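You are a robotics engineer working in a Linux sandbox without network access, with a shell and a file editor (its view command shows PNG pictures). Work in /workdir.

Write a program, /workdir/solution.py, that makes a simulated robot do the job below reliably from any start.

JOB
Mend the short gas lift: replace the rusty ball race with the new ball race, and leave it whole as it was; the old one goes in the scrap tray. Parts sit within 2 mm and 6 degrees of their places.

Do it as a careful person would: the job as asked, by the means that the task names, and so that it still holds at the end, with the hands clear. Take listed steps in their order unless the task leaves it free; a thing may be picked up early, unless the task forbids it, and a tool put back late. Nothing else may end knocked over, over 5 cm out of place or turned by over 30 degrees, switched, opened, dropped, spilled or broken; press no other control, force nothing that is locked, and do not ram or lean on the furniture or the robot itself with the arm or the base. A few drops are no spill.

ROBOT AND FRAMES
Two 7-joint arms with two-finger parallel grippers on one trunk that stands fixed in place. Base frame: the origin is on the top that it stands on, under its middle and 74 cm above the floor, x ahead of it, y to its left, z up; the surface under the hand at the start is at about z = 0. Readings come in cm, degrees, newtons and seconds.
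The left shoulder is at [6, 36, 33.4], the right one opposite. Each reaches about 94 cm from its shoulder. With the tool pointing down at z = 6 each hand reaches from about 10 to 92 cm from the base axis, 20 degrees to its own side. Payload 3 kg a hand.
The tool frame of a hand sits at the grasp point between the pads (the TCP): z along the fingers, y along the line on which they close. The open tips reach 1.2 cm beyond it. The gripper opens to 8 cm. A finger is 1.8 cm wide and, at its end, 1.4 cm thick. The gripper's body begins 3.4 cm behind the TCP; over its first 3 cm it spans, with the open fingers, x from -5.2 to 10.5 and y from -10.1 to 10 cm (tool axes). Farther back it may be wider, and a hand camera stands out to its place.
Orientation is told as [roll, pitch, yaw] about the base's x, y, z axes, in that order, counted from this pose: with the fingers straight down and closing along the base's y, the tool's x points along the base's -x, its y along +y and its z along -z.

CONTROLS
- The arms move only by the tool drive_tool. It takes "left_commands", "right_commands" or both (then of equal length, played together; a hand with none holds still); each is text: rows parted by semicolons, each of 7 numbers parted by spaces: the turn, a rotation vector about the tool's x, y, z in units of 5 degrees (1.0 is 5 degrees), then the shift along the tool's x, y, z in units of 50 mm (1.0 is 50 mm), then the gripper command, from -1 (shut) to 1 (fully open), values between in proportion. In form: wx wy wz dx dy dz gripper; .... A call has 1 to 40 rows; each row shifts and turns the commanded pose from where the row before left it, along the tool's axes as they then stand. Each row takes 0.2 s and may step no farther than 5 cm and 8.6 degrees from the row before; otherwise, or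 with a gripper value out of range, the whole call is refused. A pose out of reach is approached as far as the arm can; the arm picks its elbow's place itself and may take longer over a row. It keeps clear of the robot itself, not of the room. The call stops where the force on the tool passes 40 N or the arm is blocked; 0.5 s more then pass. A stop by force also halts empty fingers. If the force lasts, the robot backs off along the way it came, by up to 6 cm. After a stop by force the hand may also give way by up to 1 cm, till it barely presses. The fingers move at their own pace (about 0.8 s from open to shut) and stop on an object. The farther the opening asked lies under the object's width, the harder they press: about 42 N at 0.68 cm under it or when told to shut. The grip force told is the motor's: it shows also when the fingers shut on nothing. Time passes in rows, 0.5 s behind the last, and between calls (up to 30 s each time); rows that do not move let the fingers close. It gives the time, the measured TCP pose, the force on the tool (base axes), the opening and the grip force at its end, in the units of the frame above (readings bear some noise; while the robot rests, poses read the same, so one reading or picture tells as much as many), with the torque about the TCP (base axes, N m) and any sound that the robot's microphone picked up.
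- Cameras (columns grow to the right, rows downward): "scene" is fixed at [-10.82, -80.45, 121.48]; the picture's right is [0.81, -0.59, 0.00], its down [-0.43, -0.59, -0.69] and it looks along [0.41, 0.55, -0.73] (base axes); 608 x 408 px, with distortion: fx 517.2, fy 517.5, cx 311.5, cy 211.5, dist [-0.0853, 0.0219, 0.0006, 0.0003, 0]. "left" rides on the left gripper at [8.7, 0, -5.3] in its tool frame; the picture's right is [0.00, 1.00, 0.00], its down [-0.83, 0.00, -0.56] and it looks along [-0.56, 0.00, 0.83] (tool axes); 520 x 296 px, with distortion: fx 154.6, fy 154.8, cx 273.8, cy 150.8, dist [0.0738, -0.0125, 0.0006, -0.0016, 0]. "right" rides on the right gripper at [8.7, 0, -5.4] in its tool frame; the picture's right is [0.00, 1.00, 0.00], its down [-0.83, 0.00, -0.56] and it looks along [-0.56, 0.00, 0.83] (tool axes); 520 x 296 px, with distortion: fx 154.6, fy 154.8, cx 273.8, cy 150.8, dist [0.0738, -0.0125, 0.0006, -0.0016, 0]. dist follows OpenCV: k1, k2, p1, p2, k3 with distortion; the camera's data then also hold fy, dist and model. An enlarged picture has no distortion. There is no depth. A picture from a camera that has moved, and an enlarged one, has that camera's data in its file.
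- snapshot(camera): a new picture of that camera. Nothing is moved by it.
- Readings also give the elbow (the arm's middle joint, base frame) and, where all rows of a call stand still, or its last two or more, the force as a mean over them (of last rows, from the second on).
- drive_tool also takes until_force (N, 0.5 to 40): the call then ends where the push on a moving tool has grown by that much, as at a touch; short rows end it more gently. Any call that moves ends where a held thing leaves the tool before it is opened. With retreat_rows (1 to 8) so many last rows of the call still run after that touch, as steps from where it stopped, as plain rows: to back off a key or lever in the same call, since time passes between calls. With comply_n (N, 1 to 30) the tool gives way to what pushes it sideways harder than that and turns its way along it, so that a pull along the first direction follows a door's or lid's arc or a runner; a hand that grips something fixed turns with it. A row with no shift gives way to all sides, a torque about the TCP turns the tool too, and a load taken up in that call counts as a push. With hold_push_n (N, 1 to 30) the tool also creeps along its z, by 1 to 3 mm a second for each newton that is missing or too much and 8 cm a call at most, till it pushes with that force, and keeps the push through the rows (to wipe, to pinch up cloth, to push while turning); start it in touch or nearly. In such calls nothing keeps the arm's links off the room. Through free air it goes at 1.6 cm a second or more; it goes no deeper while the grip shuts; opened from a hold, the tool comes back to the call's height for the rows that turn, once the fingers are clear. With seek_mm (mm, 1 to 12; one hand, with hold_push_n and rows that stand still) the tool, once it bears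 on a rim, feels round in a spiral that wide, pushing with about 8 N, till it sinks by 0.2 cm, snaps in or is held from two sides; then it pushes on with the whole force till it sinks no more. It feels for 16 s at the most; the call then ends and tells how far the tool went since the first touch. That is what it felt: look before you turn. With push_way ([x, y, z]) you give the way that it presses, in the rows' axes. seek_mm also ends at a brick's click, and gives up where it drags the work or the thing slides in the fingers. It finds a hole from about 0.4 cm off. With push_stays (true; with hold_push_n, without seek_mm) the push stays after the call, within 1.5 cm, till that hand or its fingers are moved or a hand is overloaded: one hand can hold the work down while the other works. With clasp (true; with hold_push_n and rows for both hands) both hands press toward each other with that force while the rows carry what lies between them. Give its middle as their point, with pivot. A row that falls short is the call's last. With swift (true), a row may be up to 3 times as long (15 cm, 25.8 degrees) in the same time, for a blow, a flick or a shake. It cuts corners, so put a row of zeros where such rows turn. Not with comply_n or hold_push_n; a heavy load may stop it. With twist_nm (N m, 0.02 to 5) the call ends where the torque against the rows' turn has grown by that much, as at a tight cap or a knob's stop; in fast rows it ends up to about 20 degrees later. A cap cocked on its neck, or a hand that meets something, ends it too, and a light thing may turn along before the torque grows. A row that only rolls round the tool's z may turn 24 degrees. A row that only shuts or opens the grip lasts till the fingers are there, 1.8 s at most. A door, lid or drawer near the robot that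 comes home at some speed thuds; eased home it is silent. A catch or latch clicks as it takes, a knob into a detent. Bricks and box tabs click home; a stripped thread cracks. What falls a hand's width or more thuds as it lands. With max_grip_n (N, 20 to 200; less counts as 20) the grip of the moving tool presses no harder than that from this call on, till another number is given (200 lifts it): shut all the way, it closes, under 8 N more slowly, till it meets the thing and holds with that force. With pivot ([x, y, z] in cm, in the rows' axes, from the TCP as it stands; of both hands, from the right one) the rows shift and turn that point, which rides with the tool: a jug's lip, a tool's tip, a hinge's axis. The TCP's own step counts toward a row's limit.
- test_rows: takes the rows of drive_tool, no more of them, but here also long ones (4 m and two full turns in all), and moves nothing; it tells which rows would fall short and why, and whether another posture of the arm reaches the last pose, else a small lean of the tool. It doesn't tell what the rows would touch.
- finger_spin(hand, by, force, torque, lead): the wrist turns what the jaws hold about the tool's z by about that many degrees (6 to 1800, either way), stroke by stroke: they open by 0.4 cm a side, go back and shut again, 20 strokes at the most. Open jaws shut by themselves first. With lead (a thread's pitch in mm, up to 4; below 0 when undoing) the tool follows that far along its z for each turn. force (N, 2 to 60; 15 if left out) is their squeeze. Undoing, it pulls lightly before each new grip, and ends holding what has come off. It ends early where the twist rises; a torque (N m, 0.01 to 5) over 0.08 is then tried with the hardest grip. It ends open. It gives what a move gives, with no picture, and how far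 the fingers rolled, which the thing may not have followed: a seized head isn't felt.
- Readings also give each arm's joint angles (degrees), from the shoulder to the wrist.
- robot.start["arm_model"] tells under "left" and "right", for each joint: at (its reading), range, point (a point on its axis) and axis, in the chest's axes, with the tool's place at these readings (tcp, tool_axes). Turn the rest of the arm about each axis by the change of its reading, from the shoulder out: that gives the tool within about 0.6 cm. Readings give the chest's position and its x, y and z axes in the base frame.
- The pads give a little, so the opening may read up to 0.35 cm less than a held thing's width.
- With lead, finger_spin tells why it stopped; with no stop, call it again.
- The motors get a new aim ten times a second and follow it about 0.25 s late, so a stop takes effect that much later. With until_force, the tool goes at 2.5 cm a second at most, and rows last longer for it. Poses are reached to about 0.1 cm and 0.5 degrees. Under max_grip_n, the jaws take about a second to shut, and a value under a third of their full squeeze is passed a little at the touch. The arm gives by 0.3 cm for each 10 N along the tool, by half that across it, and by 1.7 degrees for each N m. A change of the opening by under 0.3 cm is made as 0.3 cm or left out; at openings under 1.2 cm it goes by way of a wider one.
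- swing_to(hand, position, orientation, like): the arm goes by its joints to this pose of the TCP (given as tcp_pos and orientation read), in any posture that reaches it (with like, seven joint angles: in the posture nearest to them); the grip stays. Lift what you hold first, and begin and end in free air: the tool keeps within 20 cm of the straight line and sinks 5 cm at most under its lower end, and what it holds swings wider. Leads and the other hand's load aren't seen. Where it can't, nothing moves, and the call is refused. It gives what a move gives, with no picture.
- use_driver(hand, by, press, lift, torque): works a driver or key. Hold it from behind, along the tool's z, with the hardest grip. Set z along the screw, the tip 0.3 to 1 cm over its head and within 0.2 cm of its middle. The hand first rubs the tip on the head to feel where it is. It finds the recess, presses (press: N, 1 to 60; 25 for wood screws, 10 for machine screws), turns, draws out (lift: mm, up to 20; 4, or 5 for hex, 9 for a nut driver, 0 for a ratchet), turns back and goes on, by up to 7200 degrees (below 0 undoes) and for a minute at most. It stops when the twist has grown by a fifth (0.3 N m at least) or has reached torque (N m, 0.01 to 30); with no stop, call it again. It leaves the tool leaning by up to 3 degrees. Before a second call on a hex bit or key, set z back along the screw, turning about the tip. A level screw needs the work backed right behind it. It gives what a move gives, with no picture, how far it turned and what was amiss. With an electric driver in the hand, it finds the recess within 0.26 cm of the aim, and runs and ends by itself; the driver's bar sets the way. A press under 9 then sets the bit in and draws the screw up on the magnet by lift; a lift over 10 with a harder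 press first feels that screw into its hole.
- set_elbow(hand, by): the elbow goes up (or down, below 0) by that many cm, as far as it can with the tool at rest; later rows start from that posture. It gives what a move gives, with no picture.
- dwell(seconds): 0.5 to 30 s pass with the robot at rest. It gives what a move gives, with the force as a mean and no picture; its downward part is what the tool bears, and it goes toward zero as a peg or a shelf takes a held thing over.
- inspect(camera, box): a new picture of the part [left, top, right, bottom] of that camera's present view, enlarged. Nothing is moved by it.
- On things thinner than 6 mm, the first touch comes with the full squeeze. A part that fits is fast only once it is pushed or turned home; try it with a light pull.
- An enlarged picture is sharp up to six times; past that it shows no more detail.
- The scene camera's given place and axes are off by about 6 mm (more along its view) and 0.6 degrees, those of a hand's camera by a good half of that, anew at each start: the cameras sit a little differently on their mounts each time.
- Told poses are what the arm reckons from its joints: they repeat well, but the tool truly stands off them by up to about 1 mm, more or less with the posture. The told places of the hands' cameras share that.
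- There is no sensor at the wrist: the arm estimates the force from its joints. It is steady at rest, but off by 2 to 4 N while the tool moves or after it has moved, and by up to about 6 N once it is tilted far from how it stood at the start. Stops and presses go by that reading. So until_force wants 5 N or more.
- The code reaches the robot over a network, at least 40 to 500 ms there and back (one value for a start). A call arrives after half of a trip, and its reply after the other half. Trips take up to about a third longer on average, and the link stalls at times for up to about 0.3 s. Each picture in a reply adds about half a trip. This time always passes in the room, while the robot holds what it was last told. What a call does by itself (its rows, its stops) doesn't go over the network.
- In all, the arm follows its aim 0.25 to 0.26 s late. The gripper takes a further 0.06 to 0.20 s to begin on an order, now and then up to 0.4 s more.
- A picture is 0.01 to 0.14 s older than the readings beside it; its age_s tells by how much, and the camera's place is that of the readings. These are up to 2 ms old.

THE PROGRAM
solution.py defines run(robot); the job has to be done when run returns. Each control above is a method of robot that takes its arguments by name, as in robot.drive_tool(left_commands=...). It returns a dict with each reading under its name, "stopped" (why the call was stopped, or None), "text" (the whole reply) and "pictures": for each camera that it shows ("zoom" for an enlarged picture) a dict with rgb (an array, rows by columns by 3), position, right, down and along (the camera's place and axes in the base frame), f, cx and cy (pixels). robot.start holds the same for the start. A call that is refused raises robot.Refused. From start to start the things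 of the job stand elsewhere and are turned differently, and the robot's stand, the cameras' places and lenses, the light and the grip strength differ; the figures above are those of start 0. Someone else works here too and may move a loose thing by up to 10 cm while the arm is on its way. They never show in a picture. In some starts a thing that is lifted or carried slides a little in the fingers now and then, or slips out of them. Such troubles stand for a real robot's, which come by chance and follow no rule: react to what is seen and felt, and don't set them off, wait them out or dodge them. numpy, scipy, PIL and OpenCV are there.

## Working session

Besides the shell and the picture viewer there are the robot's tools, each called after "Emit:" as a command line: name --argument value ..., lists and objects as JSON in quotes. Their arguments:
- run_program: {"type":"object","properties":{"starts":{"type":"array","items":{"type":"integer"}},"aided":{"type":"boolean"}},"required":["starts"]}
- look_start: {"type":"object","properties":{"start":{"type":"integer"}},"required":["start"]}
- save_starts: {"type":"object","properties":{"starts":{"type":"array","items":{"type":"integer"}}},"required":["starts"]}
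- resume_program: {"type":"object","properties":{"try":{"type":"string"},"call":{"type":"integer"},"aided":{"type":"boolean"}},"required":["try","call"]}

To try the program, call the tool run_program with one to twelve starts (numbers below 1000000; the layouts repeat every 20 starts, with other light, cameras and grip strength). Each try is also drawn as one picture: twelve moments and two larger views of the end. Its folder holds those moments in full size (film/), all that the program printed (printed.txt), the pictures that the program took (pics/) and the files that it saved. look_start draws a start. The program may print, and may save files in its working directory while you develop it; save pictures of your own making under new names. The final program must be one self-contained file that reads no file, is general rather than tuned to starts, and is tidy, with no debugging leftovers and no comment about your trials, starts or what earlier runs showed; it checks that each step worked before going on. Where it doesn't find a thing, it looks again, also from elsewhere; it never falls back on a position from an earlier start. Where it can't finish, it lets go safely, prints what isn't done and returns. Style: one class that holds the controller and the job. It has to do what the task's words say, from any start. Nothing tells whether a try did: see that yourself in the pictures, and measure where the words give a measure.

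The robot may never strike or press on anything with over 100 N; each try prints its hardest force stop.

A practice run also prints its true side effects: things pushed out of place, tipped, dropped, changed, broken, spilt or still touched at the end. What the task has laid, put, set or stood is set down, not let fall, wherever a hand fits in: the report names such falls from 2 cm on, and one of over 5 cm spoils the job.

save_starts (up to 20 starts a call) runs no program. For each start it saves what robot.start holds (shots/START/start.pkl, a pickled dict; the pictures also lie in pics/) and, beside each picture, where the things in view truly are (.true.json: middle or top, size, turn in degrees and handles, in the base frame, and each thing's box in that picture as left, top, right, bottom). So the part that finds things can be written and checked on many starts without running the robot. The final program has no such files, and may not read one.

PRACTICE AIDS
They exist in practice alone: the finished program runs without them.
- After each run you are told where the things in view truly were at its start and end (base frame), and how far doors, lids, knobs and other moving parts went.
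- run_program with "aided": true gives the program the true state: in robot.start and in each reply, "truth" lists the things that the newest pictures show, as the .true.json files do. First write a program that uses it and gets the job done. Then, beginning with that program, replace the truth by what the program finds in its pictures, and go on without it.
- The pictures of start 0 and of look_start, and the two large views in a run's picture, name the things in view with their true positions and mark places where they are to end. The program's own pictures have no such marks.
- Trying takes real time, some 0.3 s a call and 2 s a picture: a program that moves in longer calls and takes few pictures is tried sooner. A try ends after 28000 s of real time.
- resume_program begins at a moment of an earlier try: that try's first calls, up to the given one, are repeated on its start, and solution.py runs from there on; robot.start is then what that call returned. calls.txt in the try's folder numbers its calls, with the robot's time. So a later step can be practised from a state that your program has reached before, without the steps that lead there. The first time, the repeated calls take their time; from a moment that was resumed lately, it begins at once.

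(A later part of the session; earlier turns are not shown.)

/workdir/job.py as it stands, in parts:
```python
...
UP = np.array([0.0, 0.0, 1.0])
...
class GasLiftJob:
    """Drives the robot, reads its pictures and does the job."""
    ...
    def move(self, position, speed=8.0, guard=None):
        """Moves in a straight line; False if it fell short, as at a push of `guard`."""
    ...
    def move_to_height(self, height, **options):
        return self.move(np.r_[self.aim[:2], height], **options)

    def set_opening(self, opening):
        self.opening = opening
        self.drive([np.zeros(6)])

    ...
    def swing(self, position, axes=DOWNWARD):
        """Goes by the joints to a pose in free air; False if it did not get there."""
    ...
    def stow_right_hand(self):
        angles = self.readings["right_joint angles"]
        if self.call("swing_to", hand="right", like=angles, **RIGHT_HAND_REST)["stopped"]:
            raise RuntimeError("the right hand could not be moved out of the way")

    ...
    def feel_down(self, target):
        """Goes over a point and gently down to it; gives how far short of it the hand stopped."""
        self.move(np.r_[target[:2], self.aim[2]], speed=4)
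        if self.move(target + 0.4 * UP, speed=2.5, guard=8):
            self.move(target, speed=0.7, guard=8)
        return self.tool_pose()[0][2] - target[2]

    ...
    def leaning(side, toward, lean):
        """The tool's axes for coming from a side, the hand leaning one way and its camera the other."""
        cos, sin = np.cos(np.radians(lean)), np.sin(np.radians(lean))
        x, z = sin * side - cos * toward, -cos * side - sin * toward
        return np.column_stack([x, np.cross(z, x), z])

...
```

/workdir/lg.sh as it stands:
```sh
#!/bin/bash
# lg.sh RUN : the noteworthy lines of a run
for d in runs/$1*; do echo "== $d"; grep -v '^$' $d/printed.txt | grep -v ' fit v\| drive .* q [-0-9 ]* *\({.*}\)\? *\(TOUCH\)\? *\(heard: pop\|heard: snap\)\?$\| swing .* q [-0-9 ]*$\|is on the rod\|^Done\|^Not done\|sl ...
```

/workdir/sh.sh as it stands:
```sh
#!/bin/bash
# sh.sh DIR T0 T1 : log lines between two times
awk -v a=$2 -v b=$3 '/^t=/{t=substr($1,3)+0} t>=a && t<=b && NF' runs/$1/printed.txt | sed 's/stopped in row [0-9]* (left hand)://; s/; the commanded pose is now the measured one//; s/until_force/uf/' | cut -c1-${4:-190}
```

```bash
cd /workdir && ./lg.sh 039 | cut -c1-170
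```

```text
== runs/039_start248
t=29.5 #28 drive [33.14, -14.1, 26.62] [0.1, -0.1, -0.2] F [1.4, -1.5, -0.8] w 3.24 q 60 8 2 119 0 54 62   heard: thud
t=29.5 FORCED DROP retaining cap [33.14, -14.1, 26.62]
t=120.9 SWEEP
t=169.1   ROOM ('2.75', 'x', array([-0.26,  0.97,  0.  ]), 'reach', array([0.  , 0.  , 0.38])) at [27.2  0.1  1.3]
t=388.6   ROOM None at [ 33.4 -13.9   1.1]
t=388.6 FREE retaining cap
t=388.6   ROOM ('0.49', 'x', array([ 0.21,  0.79, -0.57]), 'reach', array([0.01, 0.03, 0.89])) at [ 33.4 -13.9   1.1]
t=425.0   ROOM None at [ 33.6 -13.9   1. ]
t=425.0 FREE retaining cap
t=425.0   ROOM ('1.10', 'x', array([-0.38, -0.66,  0.64]), 'reach', array([0.08, 0.14, 0.88])) at [ 33.6 -13.9   1. ]
t=454.3   ROOM None at [ 33.5 -13.9   0.9]
t=454.3 FREE retaining cap
t=454.3   ROOM ('1.60', 'x', array([-0.26,  0.97,  0.  ]), 'reach', array([-0.13,  0.48,  0.65])) at [ 33.5 -13.9   0.9]
t=533.6 #349 drive [29.44, -16.04, 26.74] [0.1, -0.2, 0.2] F [-0.4, -0.1, -0.1] w 3.17 q 62 8 4 118 -1 54 67   heard: thud
t=533.6 FORCED DROP retaining cap [29.44, -16.04, 26.74]
t=535.5 SWEEP
t=546.4   scan v091 retaining cap 0.6 [28.8 -6.6  1.6] [0. 0. 1.] 0.0s
t=581.6   ROOM None at [28.9 -6.5  1.2]
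t=581.6 FREE retaining cap
t=581.6   ROOM ('0.81', 'x', array([ 0.26, -0.97,  0.  ]), 'reach', array([ 0.13, -0.48,  0.65])) at [28.9 -6.5  1.2]
== runs/039_start250
t=216.9   ROOM ('2.90', 'x', array([-1.,  0.,  0.]), 'reach', array([0.  , 0.  , 0.38])) at [35.5  5.   1.1]
t=319.7   scan v051 upper thrust washer 0.69 [20.5 -1.5  0.9] [0. 0. 1.] 0.1s
t=394.4 #215 drive [41.52, 21.54, 23.85] [0.2, 0.0, -0.2] F [0.4, 0.9, -0.3] w 1.53 q 21 -21 2 156 0 45 22   the held thing left the tool
t=395.6 SWEEP
t=415.2   scan v064 outer tube 0.49 [49.  19.6  3.3] [-0.87  0.5   0.  ] 3.7s
t=427.5   ROOM None at [50.3 19.5  2. ]
t=485.8   scan v070 outer tube 0.44 [43.6 30.7  3.3] [1. 0. 0.] 3.3s
t=496.3   ROOM None at [43.8 30.6  2.1]
t=588.3 #295 drive [42.64, -11.73, 21.34] [0.0, 0.0, 0.1] F [-1.5, -0.1, 1.0] w 3.8 q 51 17 2 114 -1 49 53   the held thing left the tool
t=589.5 SWEEP
t=676.6 #344 drive [27.32, -11.9, 26.49] [-0.1, 0.0, 0.0] F [-2.2, 1.0, 1.5] w 4.17 q 62 1 4 128 0 51 66   heard: thud
t=676.6 FORCED DROP nylon washer [27.32, -11.9, 26.49]
t=679.8 SWEEP
t=695.2   scan v092 nylon washer 0.7 [ 28.  -11.9   0.9] [0. 0. 1.] 0.1s
t=698.2   ROOM None at [ 27.4 -11.9   2.6]
t=698.2 FREE nylon washer
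t=859.6 #434 drive [31.06, -14.69, 26.45] [0.1, 0.0, 0.2] F [-0.9, 2.2, 1.0] w 4.25 q 62 7 1 120 0 53 64   heard: thud
t=859.6 FORCED DROP nylon washer [31.06, -14.69, 26.45]
t=862.3 SWEEP
t=877.0   scan v115 nylon washer 0.64 [24.6 -7.3  0.9] [0. 0. 1.] 0.1s
== runs/039_start252
t=59.9 #47 drive [30.12, -17.14, 26.51] [-0.1, 0.0, 0.1] F [-0.3, -4.2, 0.3] w 3.66 q 63 10 2 116 0 54 66   heard: thud
t=59.9 FORCED DROP end washer [30.12, -17.14, 26.51]
t=168.0   ROOM ('1.23', 'x', array([-1.,  0.,  0.]), 'reach', array([0.  , 0.  , 0.38])) at [35.3  0.   1.4]
t=172.1 #124 drive [32.74, -16.88, 26.57] [-0.1, 0.1, 0.0] F [0.1, -1.9, 2.2] w 3.29 q 58 12 6 114 -1 55 64   heard: thud
t=172.1 FORCED DROP rusty ball race [32.74, -16.88, 26.57]
t=178.6   scan v037 rusty ball race 0.31 [ 33.4 -17.3   1.1] [0. 0. 1.] 0.0s
t=183.4   ROOM None at [ 32.9 -17.2   3. ]
t=183.4 FREE rusty ball race
t=183.4   ROOM ('0.16', 'x', array([-0.  ,  0.87, -0.5 ]), 'reach', array([ 0.  , -0.09,  1.22])) at [ 32.9 -17.2   3. ]
t=219.7   ROOM None at [ 32.9 -17.2   3.1]
t=219.7 FREE rusty ball race
t=219.7   ROOM None at [ 32.9 -17.2   3.1]
Stopping, as the hand cannot get to the rusty ball race.
== runs/039_start254
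t=28.9 #28 drive [30.39, -6.82, 26.65] [0.0, 0.0, 0.1] F [0.1, 1.0, 3.4] w 3.24 q 56 -5 4 134 0 50 60   heard: thud, thud
t=28.9 FORCED DROP retaining cap [30.39, -6.82, 26.65]
t=44.2 #44 drive [31.57, -10.47, 26.57] [0.0, 0.0, 0.1] F [2.0, -1.1, 2.4] w 3.67 q 56 2 5 127 0 51 61   heard: thud
t=44.2 FORCED DROP end washer [31.57, -10.47, 26.57]
t=256.9 #192 drive [39.99, 23.93, 34.39] [0.0, 0.0, -0.1] F [1.5, 1.7, 4.0] w 1.99 q 20 -34 0 150 0 64 20   the held thing left the tool heard: thud
t=257.7 SWEEP
t=272.0   scan v057 outer tube 0.28 [47.5 13.2  3.3] [0. 1. 0.] 4.7s
t=291.3   scan v061 outer tube 0.29 [47.3 -0.8  3.3] [0.17 0.98 0.  ] 4.5s
t=312.2   scan v065 outer tube 0.2 [36.2 23.8  3.3] [1. 0. 0.] 5.3s
t=331.4   scan v069 outer tube 0.29 [33.   4.5  3.3] [0.17 0.98 0.  ] 3.4s
t=348.1   scan v072 outer tube 0.53 [65.6 27.1  3.3] [0.98 0.17 0.  ] 4.6s
t=359.0   ROOM None at [66.3 27.6  2.2]
t=359.0   ROOM None at [66.3 27.6  2.2]
t=359.0 ROLL
t=394.8   scan v078 outer tube 0.46 [64.6 38.6  3.3] [1. 0. 0.] 4.6s
t=405.3   ROOM None at [65.1 39.2  2. ]
t=405.3   ROOM None at [65.1 39.2  2. ]
t=405.3 ROLL
t=443.2   ROOM None at [64.6 45.6  2.1]
t=492.2   scan v088 outer tube 0.59 [49.8 33.3  3.3] [0. 1. 0.] 5.4s
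t=503.9   ROOM None at [50.4 33.4  2.4]
t=643.9   scan v106 end washer 0.59 [32.  -3.1  1. ] [0. 0. 1.] 0.1s
t=645.8   ROOM None at [32.  -3.1  1. ]
t=645.8 FREE end washer
t=645.8   ROOM ('0.62', 'x', array([-0.26,  0.97,  0.  ]), 'reach', array([-0.13,  0.48,  1.03])) at [32.  -3.1  1. ]
t=672.6   ROOM None at [32.1 -3.1  0.8]
t=672.6 FREE end washer
t=672.6   ROOM ('1.05', 'x', array([ 0.24,  0.91, -0.34]), 'reach', array([-0.09, -0.33,  1.23])) at [32.1 -3.1  0.8]
t=701.0   ROOM None at [32.1 -3.1  0.7]
t=701.0 FREE end washer
t=701.0   ROOM ('1.86', 'x', array([-0.2 , -0.74,  0.64]), 'reach', array([0.04, 0.15, 1.26])) at [32.1 -3.1  0.7]
t=731.3   ROOM None at [32.1 -3.1  0.8]
t=731.3 FREE end washer
t=731.3   ROOM ('6.60', 'x', array([-0.71, -0.71,  0.  ]), 'reach', array([0.  , 0.  , 1.03])) at [32.1 -3.1  0.8]
t=760.3   ROOM None at [32.1 -3.1  0.8]
t=760.3 FREE end washer
t=760.3   ROOM ('4.52', 'x', array([-0.71,  0.71,  0.  ]), 'reach', array([-0.35,  0.35,  1.03])) at [32.1 -3.1  0.8]
t=792.5   ROOM None at [32.1 -3.1  0.8]
t=792.5 FREE end washer
t=792.5   ROOM ('6.75', 'x', array([ 0.66, -0.66,  0.34]), 'reach', array([ 0.24, -0.24,  1.23])) at [32.1 -3.1  0.8]
t=830.6   ROOM None at [32.  -3.1  0.8]
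t=830.6 FREE end washer
t=830.6   ROOM ('8.36', 'x', array([ 0.71,  0.41, -0.57]), 'reach', array([0.03, 0.02, 1.27])) at [32.  -3.1  0.8]
t=862.1   ROOM None at [32.1 -3.1  0.9]
t=862.1 FREE end washer
t=862.1   ROOM ('8.96', 'x', array([-0.66, -0.38,  0.64]), 'reach', array([0.14, 0.08, 1.26])) at [32.1 -3.1  0.9]
t=891.4   ROOM None at [32.1 -3.1  0.8]
t=891.4 FREE end washer
t=891.4   ROOM ('11.87', 'x', array([ 0.74, -0.2 ,  0.64]), 'reach', array([-0.15,  0.04,  1.26])) at [32.1 -3.1  0.8]
t=926.1   ROOM None at [32.1 -3.1  0.8]
t=926.1 FREE end washer
t=926.1   ROOM None at [32.1 -3.1  0.8]
Stopping, as the hand cannot get to the end washer.
== runs/039_start256
t=31.6 #28 drive [25.5, -2.54, 8.81] [-0.1, 0.0, 0.0] F [-1.6, 0.5, 2.9] w 0.0 q 64 10 0 150 0 19 63   the held thing left the tool heard: thud
t=114.2 #86 drive [41.54, 16.49, 13.05] [0.0, 0.0, -0.2] F [0.4, -0.2, 2.1] w 2.55 q 28 0 0 155 0 25 29 {'until_force': 6}  the held thing left the tool
t=123.5   scan v028 outer tube 0.25 [38.1 23.1  3.4] [0.5  0.87 0.  ] 4.3s
t=141.7   ROOM None at [33.3 19.9  2.3]
t=199.1   scan v036 outer tube 0.5 [45.1 15.6  3.4] [1. 0. 0.] 4.0s
t=209.1   ROOM None at [45.4 15.6  2.1]
t=348.2 #203 drive [32.54, -17.47, 26.57] [0.1, -0.2, 0.0] F [0.4, 0.4, 1.7] w 3.25 q 61 12 2 113 -1 55 64   heard: thud
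t=348.2 FORCED DROP rusty ball race [32.54, -17.47, 26.57]
t=351.1   scan v053 scrap tray 0.57 [35.1  0.1  2.1] [0.13 0.99 0.  ] 3.7s
t=351.1   ROOM ('1.13', 'x', array([-1.,  0.,  0.]), 'reach', array([0.  , 0.  , 0.38])) at [35.5 -0.1  1.5]
t=372.7   scan v059 rusty ball race 0.43 [ 33.  -18.4   1.1] [0. 0. 1.] 0.1s
t=376.1   ROOM None at [ 32.5 -17.5   3.1]
t=376.1 FREE rusty ball race
t=376.1   ROOM None at [ 32.5 -17.5   3.1]
Stopping, as the hand cannot get to the rusty ball race.
== runs/039_start257
t=59.6 #47 drive [31.76, -20.97, 26.66] [0.1, -0.1, 0.0] F [0.9, -2.0, 1.8] w 3.66 q 64 17 2 106 -1 57 66   heard: thud
t=59.6 FORCED DROP end washer [31.76, -20.97, 26.66]
t=169.1 #121 drive [32.16, -20.89, 26.61] [0.0, -0.2, 0.1] F [-1.1, 0.3, 2.8] w 3.28 q 64 17 2 106 -1 57 66   heard: thud
t=169.1 FORCED DROP rusty ball race [32.16, -20.89, 26.61]
t=172.4   scan v033 scrap tray 0.55 [35.1  0.2  2.2] [0.13 0.99 0.  ] 2.7s
t=172.4   ROOM ('1.55', 'x', array([-1.,  0.,  0.]), 'reach', array([0.  , 0.  , 0.38])) at [35.9  0.   1.4]
t=194.2   scan v039 rusty ball race 0.14 [ 38.2 -10.3   1.2] [0. 0. 1.] 0.0s
t=196.6   scan v041 rusty ball race 0.11 [ 38.3 -10.4   1.2] [0. 0. 1.] 0.0s
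t=199.1   scan v043 rusty ball race 0.11 [ 38.3 -10.3   1.2] [0. 0. 1.] 0.0s
t=201.7   scan v045 rusty ball race 0.0 [18.1 -8.   1.2] [0. 0. 1.] 0.0s
t=203.4   scan v046 rusty ball race 0.0 [33.9 -4.1  1.2] [0. 0. 1.] 0.0s
t=206.5   scan v047 rusty ball race 0.36 [ 36.4 -24.3   1.2] [0. 0. 1.] 0.0s
t=212.1   ROOM None at [ 36.1 -24.    3. ]
t=212.1 FREE rusty ball race
t=212.1   ROOM None at [ 36.1 -24.    3. ]
Stopping, as the hand cannot get to the rusty ball race.
```

```bash
cd /workdir && ./sh.sh 039_start254 645 701 175; echo; ./sh.sh 039_start248 388 425 175; echo; ./sh.sh 039_start252 183 219 175
```

```text
t=645.8 #361 swing [31.99, -3.05, 26.45] [0.1, 0.0, 0.0] F [-0.9, -0.8, 2.7] w 4.64 q 54 -8 3 139 0 50 56  
t=645.8   ROOM None at [32.  -3.1  1. ]
t=645.8 FREE end washer
t=645.8   ROOM ('0.62', 'x', array([-0.26,  0.97,  0.  ]), 'reach', array([-0.13,  0.48,  1.03])) at [32.  -3.1  1. ]
t=647.2 #363 drive [31.97, -3.09, 26.43] [0.2, 0.0, 0.0] F [-0.9, -0.8, 2.7] w 3.67 q 54 -8 3 139 0 50 56  
t=648.4 #364 drive [31.96, -3.06, 28.49] [0.2, 0.0, 0.0] F [-0.3, 0.5, 0.9] w 3.67 q 54 -10 3 137 0 53 56  
t=649.7 #365 drive [32.01, -3.06, 36.52] [0.2, 0.0, 0.0] F [0.2, 1.8, 1.2] w 3.67 q 56 -15 0 130 0 65 56  
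t=652.3 #366 swing [31.87, -2.6, 36.48] [0.0, 0.1, -75.3] F [0.4, -0.2, 3.0] w 3.67 q 55 -16 1 131 0 65 -19  
t=663.1 #367 drive [31.91, -2.61, 11.0] [0.0, 0.1, -75.2] F [-0.6, 1.5, 3.9] w 3.67 q 53 11 3 144 -2 25 -18 {'uf': 10} 
t=663.1   nofit v109 end washer score 0.20 met 0.49
t=663.1   nofit v109 end washer score 0.21 met 0.50
t=666.5 #369 drive [31.85, -2.6, 13.05] [0.0, 0.1, -75.2] F [-0.3, 1.5, 1.6] w 3.67 q 53 7 3 144 -1 28 -18  
t=668.6 #370 drive [31.84, -2.61, 36.51] [0.0, 0.1, -75.2] F [1.2, 1.9, 3.0] w 3.67 q 54 -16 2 131 0 65 -19  
t=671.2 #371 swing [31.98, -3.07, 36.49] [0.1, -0.2, 0.1] F [0.2, 2.4, 2.3] w 3.67 q 54 -15 2 130 0 65 56  
t=671.2   fit v110 end washer [32.07 -3.11  0.82]  merit 1.67 met 0.90 ERR [ 0.27 -0.01 -0.28] tilt 180
t=672.6 #373 swing [32.06, -3.1, 26.49] [0.1, -0.1, 0.0] F [-0.8, 1.1, 4.2] w 3.67 q 53 -8 3 139 0 50 56  
t=672.6   ROOM None at [32.1 -3.1  0.8]
t=672.6 FREE end washer
t=672.6   ROOM ('1.05', 'x', array([ 0.24,  0.91, -0.34]), 'reach', array([-0.09, -0.33,  1.23])) at [32.1 -3.1  0.8]
t=673.8 #375 drive [32.06, -3.11, 26.49] [0.1, -0.2, 0.0] F [-0.8, 1.1, 4.1] w 3.67 q 53 -8 3 139 0 50 56  
t=675.0 #376 drive [32.05, -3.12, 28.49] [0.1, -0.2, 0.0] F [1.1, 1.3, 0.9] w 3.67 q 53 -10 3 137 0 53 56  
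t=676.4 #377 drive [32.07, -3.08, 36.55] [0.1, -0.2, 0.0] F [1.2, 1.1, 1.7] w 3.67 q 52 -15 4 130 1 65 56  
t=680.0 #378 swing [32.0, -3.52, 36.5] [-0.2, -20.0, -104.8] F [0.3, 1.3, 3.1] w 3.67 q 53 -20 -1 139 20 51 -64  
t=690.7 #379 drive [32.01, -3.44, 11.15] [-0.2, -20.0, -104.7] F [0.2, 1.0, 3.2] w 3.67 q 56 11 3 146 56 17 -99 {'uf': 10} 
t=690.7   nofit v112 end washer score 0.18 met 0.09
t=690.7   nofit v112 end washer score 0.20 met 0.27
t=693.6 #381 drive [31.95, -3.46, 13.1] [-0.2, -19.9, -104.8] F [-0.7, 1.6, 3.5] w 3.67 q 56 7 2 147 50 19 -94  
t=696.0 #382 drive [31.98, -3.44, 36.58] [-0.2, -20.0, -104.7] F [-1.1, 3.4, 2.0] w 3.67 q 50 -20 2 139 21 51 -65  
t=699.6 #383 swing [32.08, -3.13, 36.52] [0.0, -0.1, 0.1] F [1.2, 0.5, 1.5] w 3.67 q 55 -15 2 130 0 65 56  
t=699.6   fit v113 end washer [32.07 -3.12  0.74]  merit 1.69 met 0.92 ERR [ 0.27 -0.02 -0.36] tilt 180
t=701.0 #385 swing [32.08, -3.14, 26.46] [0.0, -0.1, 0.0] F [0.0, 0.0, 3.9] w 3.67 q 54 -8 3 139 0 49 56  
t=701.0   ROOM None at [32.1 -3.1  0.7]
t=701.0 FREE end washer
t=701.0   ROOM ('1.86', 'x', array([-0.2 , -0.74,  0.64]), 'reach', array([0.04, 0.15, 1.26])) at [32.1 -3.1  0.7]

t=388.6 #268 swing [33.43, -13.85, 26.53] [0.0, 0.1, -0.1] F [2.1, -1.5, -0.9] w 4.0 q 59 8 2 119 0 53 61  
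t=388.6   ROOM None at [ 33.4 -13.9   1.1]
t=388.6 FREE retaining cap
t=388.6   ROOM ('0.49', 'x', array([ 0.21,  0.79, -0.57]), 'reach', array([0.01, 0.03, 0.89])) at [ 33.4 -13.9   1.1]
t=390.1 #270 drive [33.42, -13.85, 26.53] [0.0, 0.1, -0.1] F [2.1, -1.6, -0.9] w 3.2 q 59 8 2 119 0 53 61  
t=391.3 #271 drive [33.45, -13.83, 28.54] [-0.1, 0.1, -0.1] F [2.3, -0.4, -1.3] w 3.2 q 59 6 2 118 0 56 61  
t=392.6 #272 drive [33.43, -13.79, 36.54] [0.0, 0.1, -0.1] F [1.0, -0.8, -0.8] w 3.2 q 58 2 3 111 0 67 61  
t=396.6 #273 swing [33.43, -13.78, 36.44] [0.1, -35.0, -105.3] F [2.6, -3.4, 0.5] w 3.2 q 57 -7 0 129 41 41 -76  
t=407.4 #274 drive [33.44, -13.93, 11.0] [0.0, -35.1, -105.2] F [2.3, -3.1, -0.2] w 3.2 q 54 22 7 128 81 22 -120 {'uf': 10} 
t=407.4   fit v072 retaining cap [ 33.01 -14.07   1.69]  merit 1.56 met 0.10 ERR [-0.09 -0.07 -0.01] tilt 0
t=410.4 #276 drive [33.03, -14.09, 5.79] [0.0, -35.1, -105.2] F [3.9, -1.5, 0.0] w 3.2 q 53 30 9 124 89 20 -130 {'uf': 10} 
t=410.4   fit v073 retaining cap [ 33.   -13.99   1.71]  merit 1.40 met 0.73 ERR [-0.1   0.01  0.01] tilt 0
t=411.8 #278 drive [32.98, -13.99, 5.83] [0.0, -35.1, -105.2] F [3.9, -1.5, -0.7] w 3.2 q 53 30 9 125 90 20 -130  
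t=413.6 #279 drive [32.98, -13.99, 3.11] [0.3, -35.2, -105.3] F [0.1, -1.0, 3.8] w 3.17 q 54 34 8 122 95 20 -136 {'uf': 8} 
t=414.9 #280 drive [33.04, -13.98, 3.08] [0.3, -35.1, -105.4] F [2.8, -2.0, -1.1] w 3.2 q 54 34 8 122 94 20 -136 {'uf': 8} TOUCH
t=416.1 #281 drive [33.02, -13.99, 5.08] [0.2, -35.1, -105.4] F [1.6, -3.0, -2.1] w 3.2 q 54 31 8 124 91 20 -132  
t=419.7 #282 drive [32.95, -14.1, 36.5] [0.3, -35.0, -105.4] F [2.2, -1.7, -0.7] w 3.2 q 53 -7 4 129 42 40 -76  
t=423.7 #283 swing [32.96, -14.01, 36.52] [0.0, -0.1, -0.2] F [-0.7, -1.1, -0.8] w 3.2 q 50 2 11 111 0 67 62  
t=423.7   fit v074 retaining cap [ 33.56 -13.92   0.99]  merit 1.54 met 0.23 ERR [ 0.46  0.08 -0.71] tilt 0
t=425.0 #285 swing [33.53, -13.96, 26.42] [0.0, 0.0, -0.2] F [1.8, 0.6, 0.3] w 3.2 q 60 8 2 119 0 53 61  
t=425.0   ROOM None at [ 33.6 -13.9   1. ]
t=425.0 FREE retaining cap
t=425.0   ROOM ('1.10', 'x', array([-0.38, -0.66,  0.64]), 'reach', array([0.08, 0.14, 0.88])) at [ 33.6 -13.9   1. ]

t=183.4 #136 swing [32.88, -17.29, 26.41] [0.1, 0.1, 0.0] F [-1.5, -2.2, 1.8] w 0.0 q 60 12 4 113 -1 55 64  
t=183.4   fit v040 rusty ball race [ 32.92 -17.21   3.03]  merit 1.50 met 0.92 ERR [-0.08 -0.01  0.23] tilt 0
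t=183.4   ROOM None at [ 32.9 -17.2   3. ]
t=183.4 FREE rusty ball race
t=183.4   ROOM ('0.16', 'x', array([-0.  ,  0.87, -0.5 ]), 'reach', array([ 0.  , -0.09,  1.22])) at [ 32.9 -17.2   3. ]
t=185.5 #139 drive [32.88, -17.29, 26.41] [-0.1, 0.1, 0.0] F [-1.8, -2.0, 1.7] w 3.29 q 59 12 4 113 -1 55 64  
t=186.7 #140 drive [32.89, -17.31, 28.43] [-0.1, 0.1, 0.0] F [-2.5, -1.4, -0.4] w 3.29 q 59 11 4 112 -1 57 64  
t=188.1 #141 drive [32.9, -17.26, 36.47] [-0.1, 0.1, 0.0] F [-1.0, -1.2, -1.2] w 3.29 q 59 7 5 105 0 68 64  
t=191.7 #142 swing [32.93, -17.4, 36.43] [0.0, -30.2, -90.1] F [-0.9, -3.3, -0.8] w 3.29 q 54 -3 7 126 27 33 -48  
t=201.7 #143 drive [32.93, -17.45, 13.22] [0.0, -30.2, -90.1] F [-0.5, -5.1, 2.2] w 3.29 q 46 23 21 128 58 5 -83 {'uf': 10} 
t=201.7   fit v042 rusty ball race [ 33.13 -17.1    2.84]  merit 1.63 met 0.21 ERR [0.13 0.1  0.04] tilt 0
t=205.5 #145 drive [33.16, -17.33, 6.86] [0.0, -30.2, -90.1] F [-1.0, -1.6, 0.2] w 3.29 q 39 35 30 122 69 -3 -99 {'uf': 10} 
t=205.5   fit v043 rusty ball race [ 33.09 -17.11   2.75]  merit 1.41 met 0.89 ERR [ 0.09  0.09 -0.05] tilt 0
t=207.2 #147 drive [33.15, -17.33, 6.87] [0.0, -30.2, -90.1] F [-1.2, -1.7, 0.4] w 3.29 q 39 35 30 122 69 -3 -99  
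t=208.9 #148 drive [33.08, -17.28, 4.43] [0.0, -30.1, -90.1] F [-0.1, -3.1, 2.0] w 3.29 q 34 42 36 120 70 -7 -105 {'uf': 8} 
t=210.2 #149 drive [33.08, -17.29, 4.42] [-0.1, -30.1, -90.1] F [0.3, -2.7, 1.6] w 3.29 q 34 42 36 120 70 -7 -105 {'uf': 8} TOUCH
t=211.4 #150 drive [33.09, -17.34, 6.43] [0.0, -30.1, -90.1] F [1.3, -2.0, -0.6] w 3.29 q 38 36 32 122 69 -4 -100  
t=214.0 #151 drive [33.1, -17.27, 36.41] [0.0, -30.1, -90.1] F [0.0, -4.7, 0.6] w 3.29 q 52 -4 10 126 27 33 -49  
t=218.2 #152 swing [33.08, -17.07, 36.44] [-0.2, 0.0, 0.1] F [-0.1, -3.4, -0.3] w 3.29 q 62 7 0 105 0 68 63  
t=218.2   fit v044 rusty ball race [ 32.92 -17.21   3.07]  merit 1.53 met 0.97 ERR [-0.08 -0.01  0.27] tilt 0
```

```bash
cd /workdir && cat job.py > solution.py && cat >> solution.py <<'E'


def run(robot):
    j = GasLiftJob(robot); j.stow_right_hand(); j.set_opening(3.3)
    def show(tag): print(tag, j.readings['left_tcp_pos'], j.readings['left_wrist_force'], j.readings['left_moment'], np.round(j.readings['left_joint angles']))
    for at, heading in (((50, 22), (0, -1, 0)), ((52, 28), (1, 0, 0))):
      for lean in (0, -20, -28, -35, -45, 20, 40):
        axes = j.leaning(UP, np.array(heading, float), lean)
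        if not j.swing(np.r_[at, 25.], axes): print('no swing', lean); continue
        j.move(np.r_[at, 9.], guard=10)
        print('lean', lean, 'air shortfall', round(j.feel_down(np.r_[at, 6.]), 2))
        j.move(np.r_[at, 0.], speed=0.7, guard=8); show('  touch')
        j.move(np.r_[at, 0.], speed=0.7, guard=8); show('  again')
        j.move_to_height(25)
    print('\n' * 2600)
E
```

```text
(no output)
```

Emit:
run_program --starts '[0]' --aided true

```text
start 0: the program ran to its end; ended at 338 s after 106 calls; force stops 0; side effects: none; picture: runs/040_start0/film.png
truly, at the start (base frame, cm): new ball race middle [24.0, -9.0, 2.0], turned -90.0 degrees; outer tube middle [32.0, -22.0, 15.5], turned -90.0 degrees; nylon washer middle [32.0, -22.0, 20.6], turned -90.0 degrees; end washer middle [32.0, -22.0, 21.0], turned -90.0 degrees; retaining cap middle [32.0, -22.0, 22.0], turned -90.0 degrees; lift scrap top [35.0, 0.0, 1.3], turned -90.0 degrees; gas lift leaflet middle [60.6, -16.2, 13.3], turned -87.0 degrees
truly, at the end (base frame, cm):
```

```bash
cd /workdir && grep -v '^$' runs/040_start0/printed.txt
```

```text
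lean 0 air shortfall 0.09
  touch [50.03, 22.0, 1.19] [0.6, -0.5, 2.1] [-0.02, 0.16, 0.22] [ 17.  27.   0. 142.  -0.  12. -72.]
  again [50.02, 22.01, 1.19] [0.9, 0.1, 0.6] [-0.02, 0.13, 0.13] [ 17.  27.   0. 142.  -0.  12. -72.]
lean -20 air shortfall -0.08
  touch [49.97, 22.13, 1.45] [0.2, 0.1, 1.5] [-0.04, 0.08, 0.03] [   9.   27.    9.  138.   60.   17. -131.]
  again [49.98, 22.12, 1.45] [0.5, 0.2, 2.1] [-0.07, 0.14, 0.0] [   9.   27.    9.  138.   60.   17. -131.]
lean -28 air shortfall 0.07
  touch [50.01, 22.13, 1.49] [1.1, 0.2, 3.1] [0.1, 0.13, 0.08] [  10.   27.    5.  137.   72.   26. -144.]
  again [50.01, 22.13, 1.49] [1.1, 1.1, 2.8] [-0.02, 0.12, 0.04] [  10.   27.    5.  137.   72.   26. -144.]
lean -35 air shortfall 0.05
  touch [49.99, 22.06, 1.5] [1.1, -0.2, 2.3] [0.07, 0.14, 0.06] [   9.   28.    3.  136.   78.   34. -151.]
  again [50.0, 22.07, 1.5] [1.0, 0.6, 2.4] [0.0, 0.12, 0.05] [   9.   28.    3.  136.   78.   34. -151.]
lean -45 air shortfall -0.06
  touch [50.01, 22.04, 3.16] [0.1, 0.1, 2.3] [-0.05, -0.13, 0.17] [   4.   27.    3.  136.   79.   44. -156.]
  again [50.03, 22.03, 3.12] [-0.7, -0.9, 4.9] [0.29, -0.04, 0.2] [   5.   27.    3.  136.   80.   43. -156.]
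lean 20 air shortfall -0.09
  touch [50.04, 21.91, 1.43] [0.8, 0.0, 1.5] [-0.08, 0.17, 0.14] [ 24.  28.  -4. 135. -35.  30. -36.]
  again [50.05, 21.9, 1.43] [1.1, -0.7, 1.4] [-0.03, 0.18, 0.16] [ 24.  28.  -4. 135. -35.  30. -36.]
lean 40 air shortfall 0.04
  touch [50.0, 22.04, 1.49] [1.6, -0.5, 1.1] [0.04, 0.26, 0.19] [ 29.  33.  -1. 126. -45.  52. -24.]
  again [50.01, 22.04, 1.49] [1.3, -0.4, 0.4] [0.06, 0.23, 0.18] [ 29.  33.  -1. 126. -45.  52. -24.]
lean 0 air shortfall 0.08
  touch [52.04, 28.02, 1.19] [0.7, -0.3, 1.1] [0.04, 0.16, 0.11] [ 10.  27.  -0. 141.   1.  12.  10.]
  again [52.03, 28.02, 1.19] [-0.1, 0.5, 1.1] [-0.07, 0.07, 0.13] [ 10.  27.  -0. 141.   1.  12.  10.]
lean -20 air shortfall -0.07
  touch [51.87, 27.99, 1.45] [1.0, 0.6, 1.0] [-0.05, 0.17, -0.01] [ 45.  40. -42. 143. -54. -26.  69.]
  again [51.85, 27.99, 1.45] [1.0, 0.0, 0.6] [-0.09, 0.21, -0.01] [ 45.  40. -42. 143. -54. -25.  69.]
lean -28 air shortfall 0.35
  touch [52.12, 27.9, 6.12] [1.6, 0.4, 1.1] [-0.09, 0.18, 0.0] [ -37.   27.   37.  139. -126.   16.  118.]
  again [52.13, 27.75, 5.91] [2.7, 0.9, 0.8] [-0.17, 0.26, 0.05] [ -40.   29.   40.  139. -126.   18.  115.]
lean -35 air shortfall 18.74
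  touch [51.78, 28.03, 15.04] [2.5, 1.2, 1.1] [-0.16, 0.33, 0.02] [ -72.   18.   72.  147. -121.   17.  111.]
  again [51.83, 28.07, 15.01] [2.3, 1.6, 1.1] [-0.2, 0.36, -0.04] [ -72.   18.   72.  147. -121.   17.  111.]
no swing -45
lean 20 air shortfall -0.07
  touch [52.1, 28.04, 1.42] [0.2, -1.6, 2.7] [0.17, -0.07, 0.01] [  8.  31.   1. 127.   4.  42.   6.]
  again [52.1, 28.04, 1.42] [-0.3, -1.2, 2.8] [0.14, -0.07, 0.03] [  8.  31.   1. 127.   4.  42.   6.]
lean 40 air shortfall 0.08
  touch [51.98, 27.99, 1.5] [-0.2, -2.9, 1.2] [0.17, 0.0, -0.01] [  7.  40.   1. 110.   5.  70.   5.]
  again [51.98, 27.99, 1.5] [-0.8, -2.3, 2.2] [0.14, -0.1, 0.01] [  7.  40.   1. 110.   5.  70.   5.]
```

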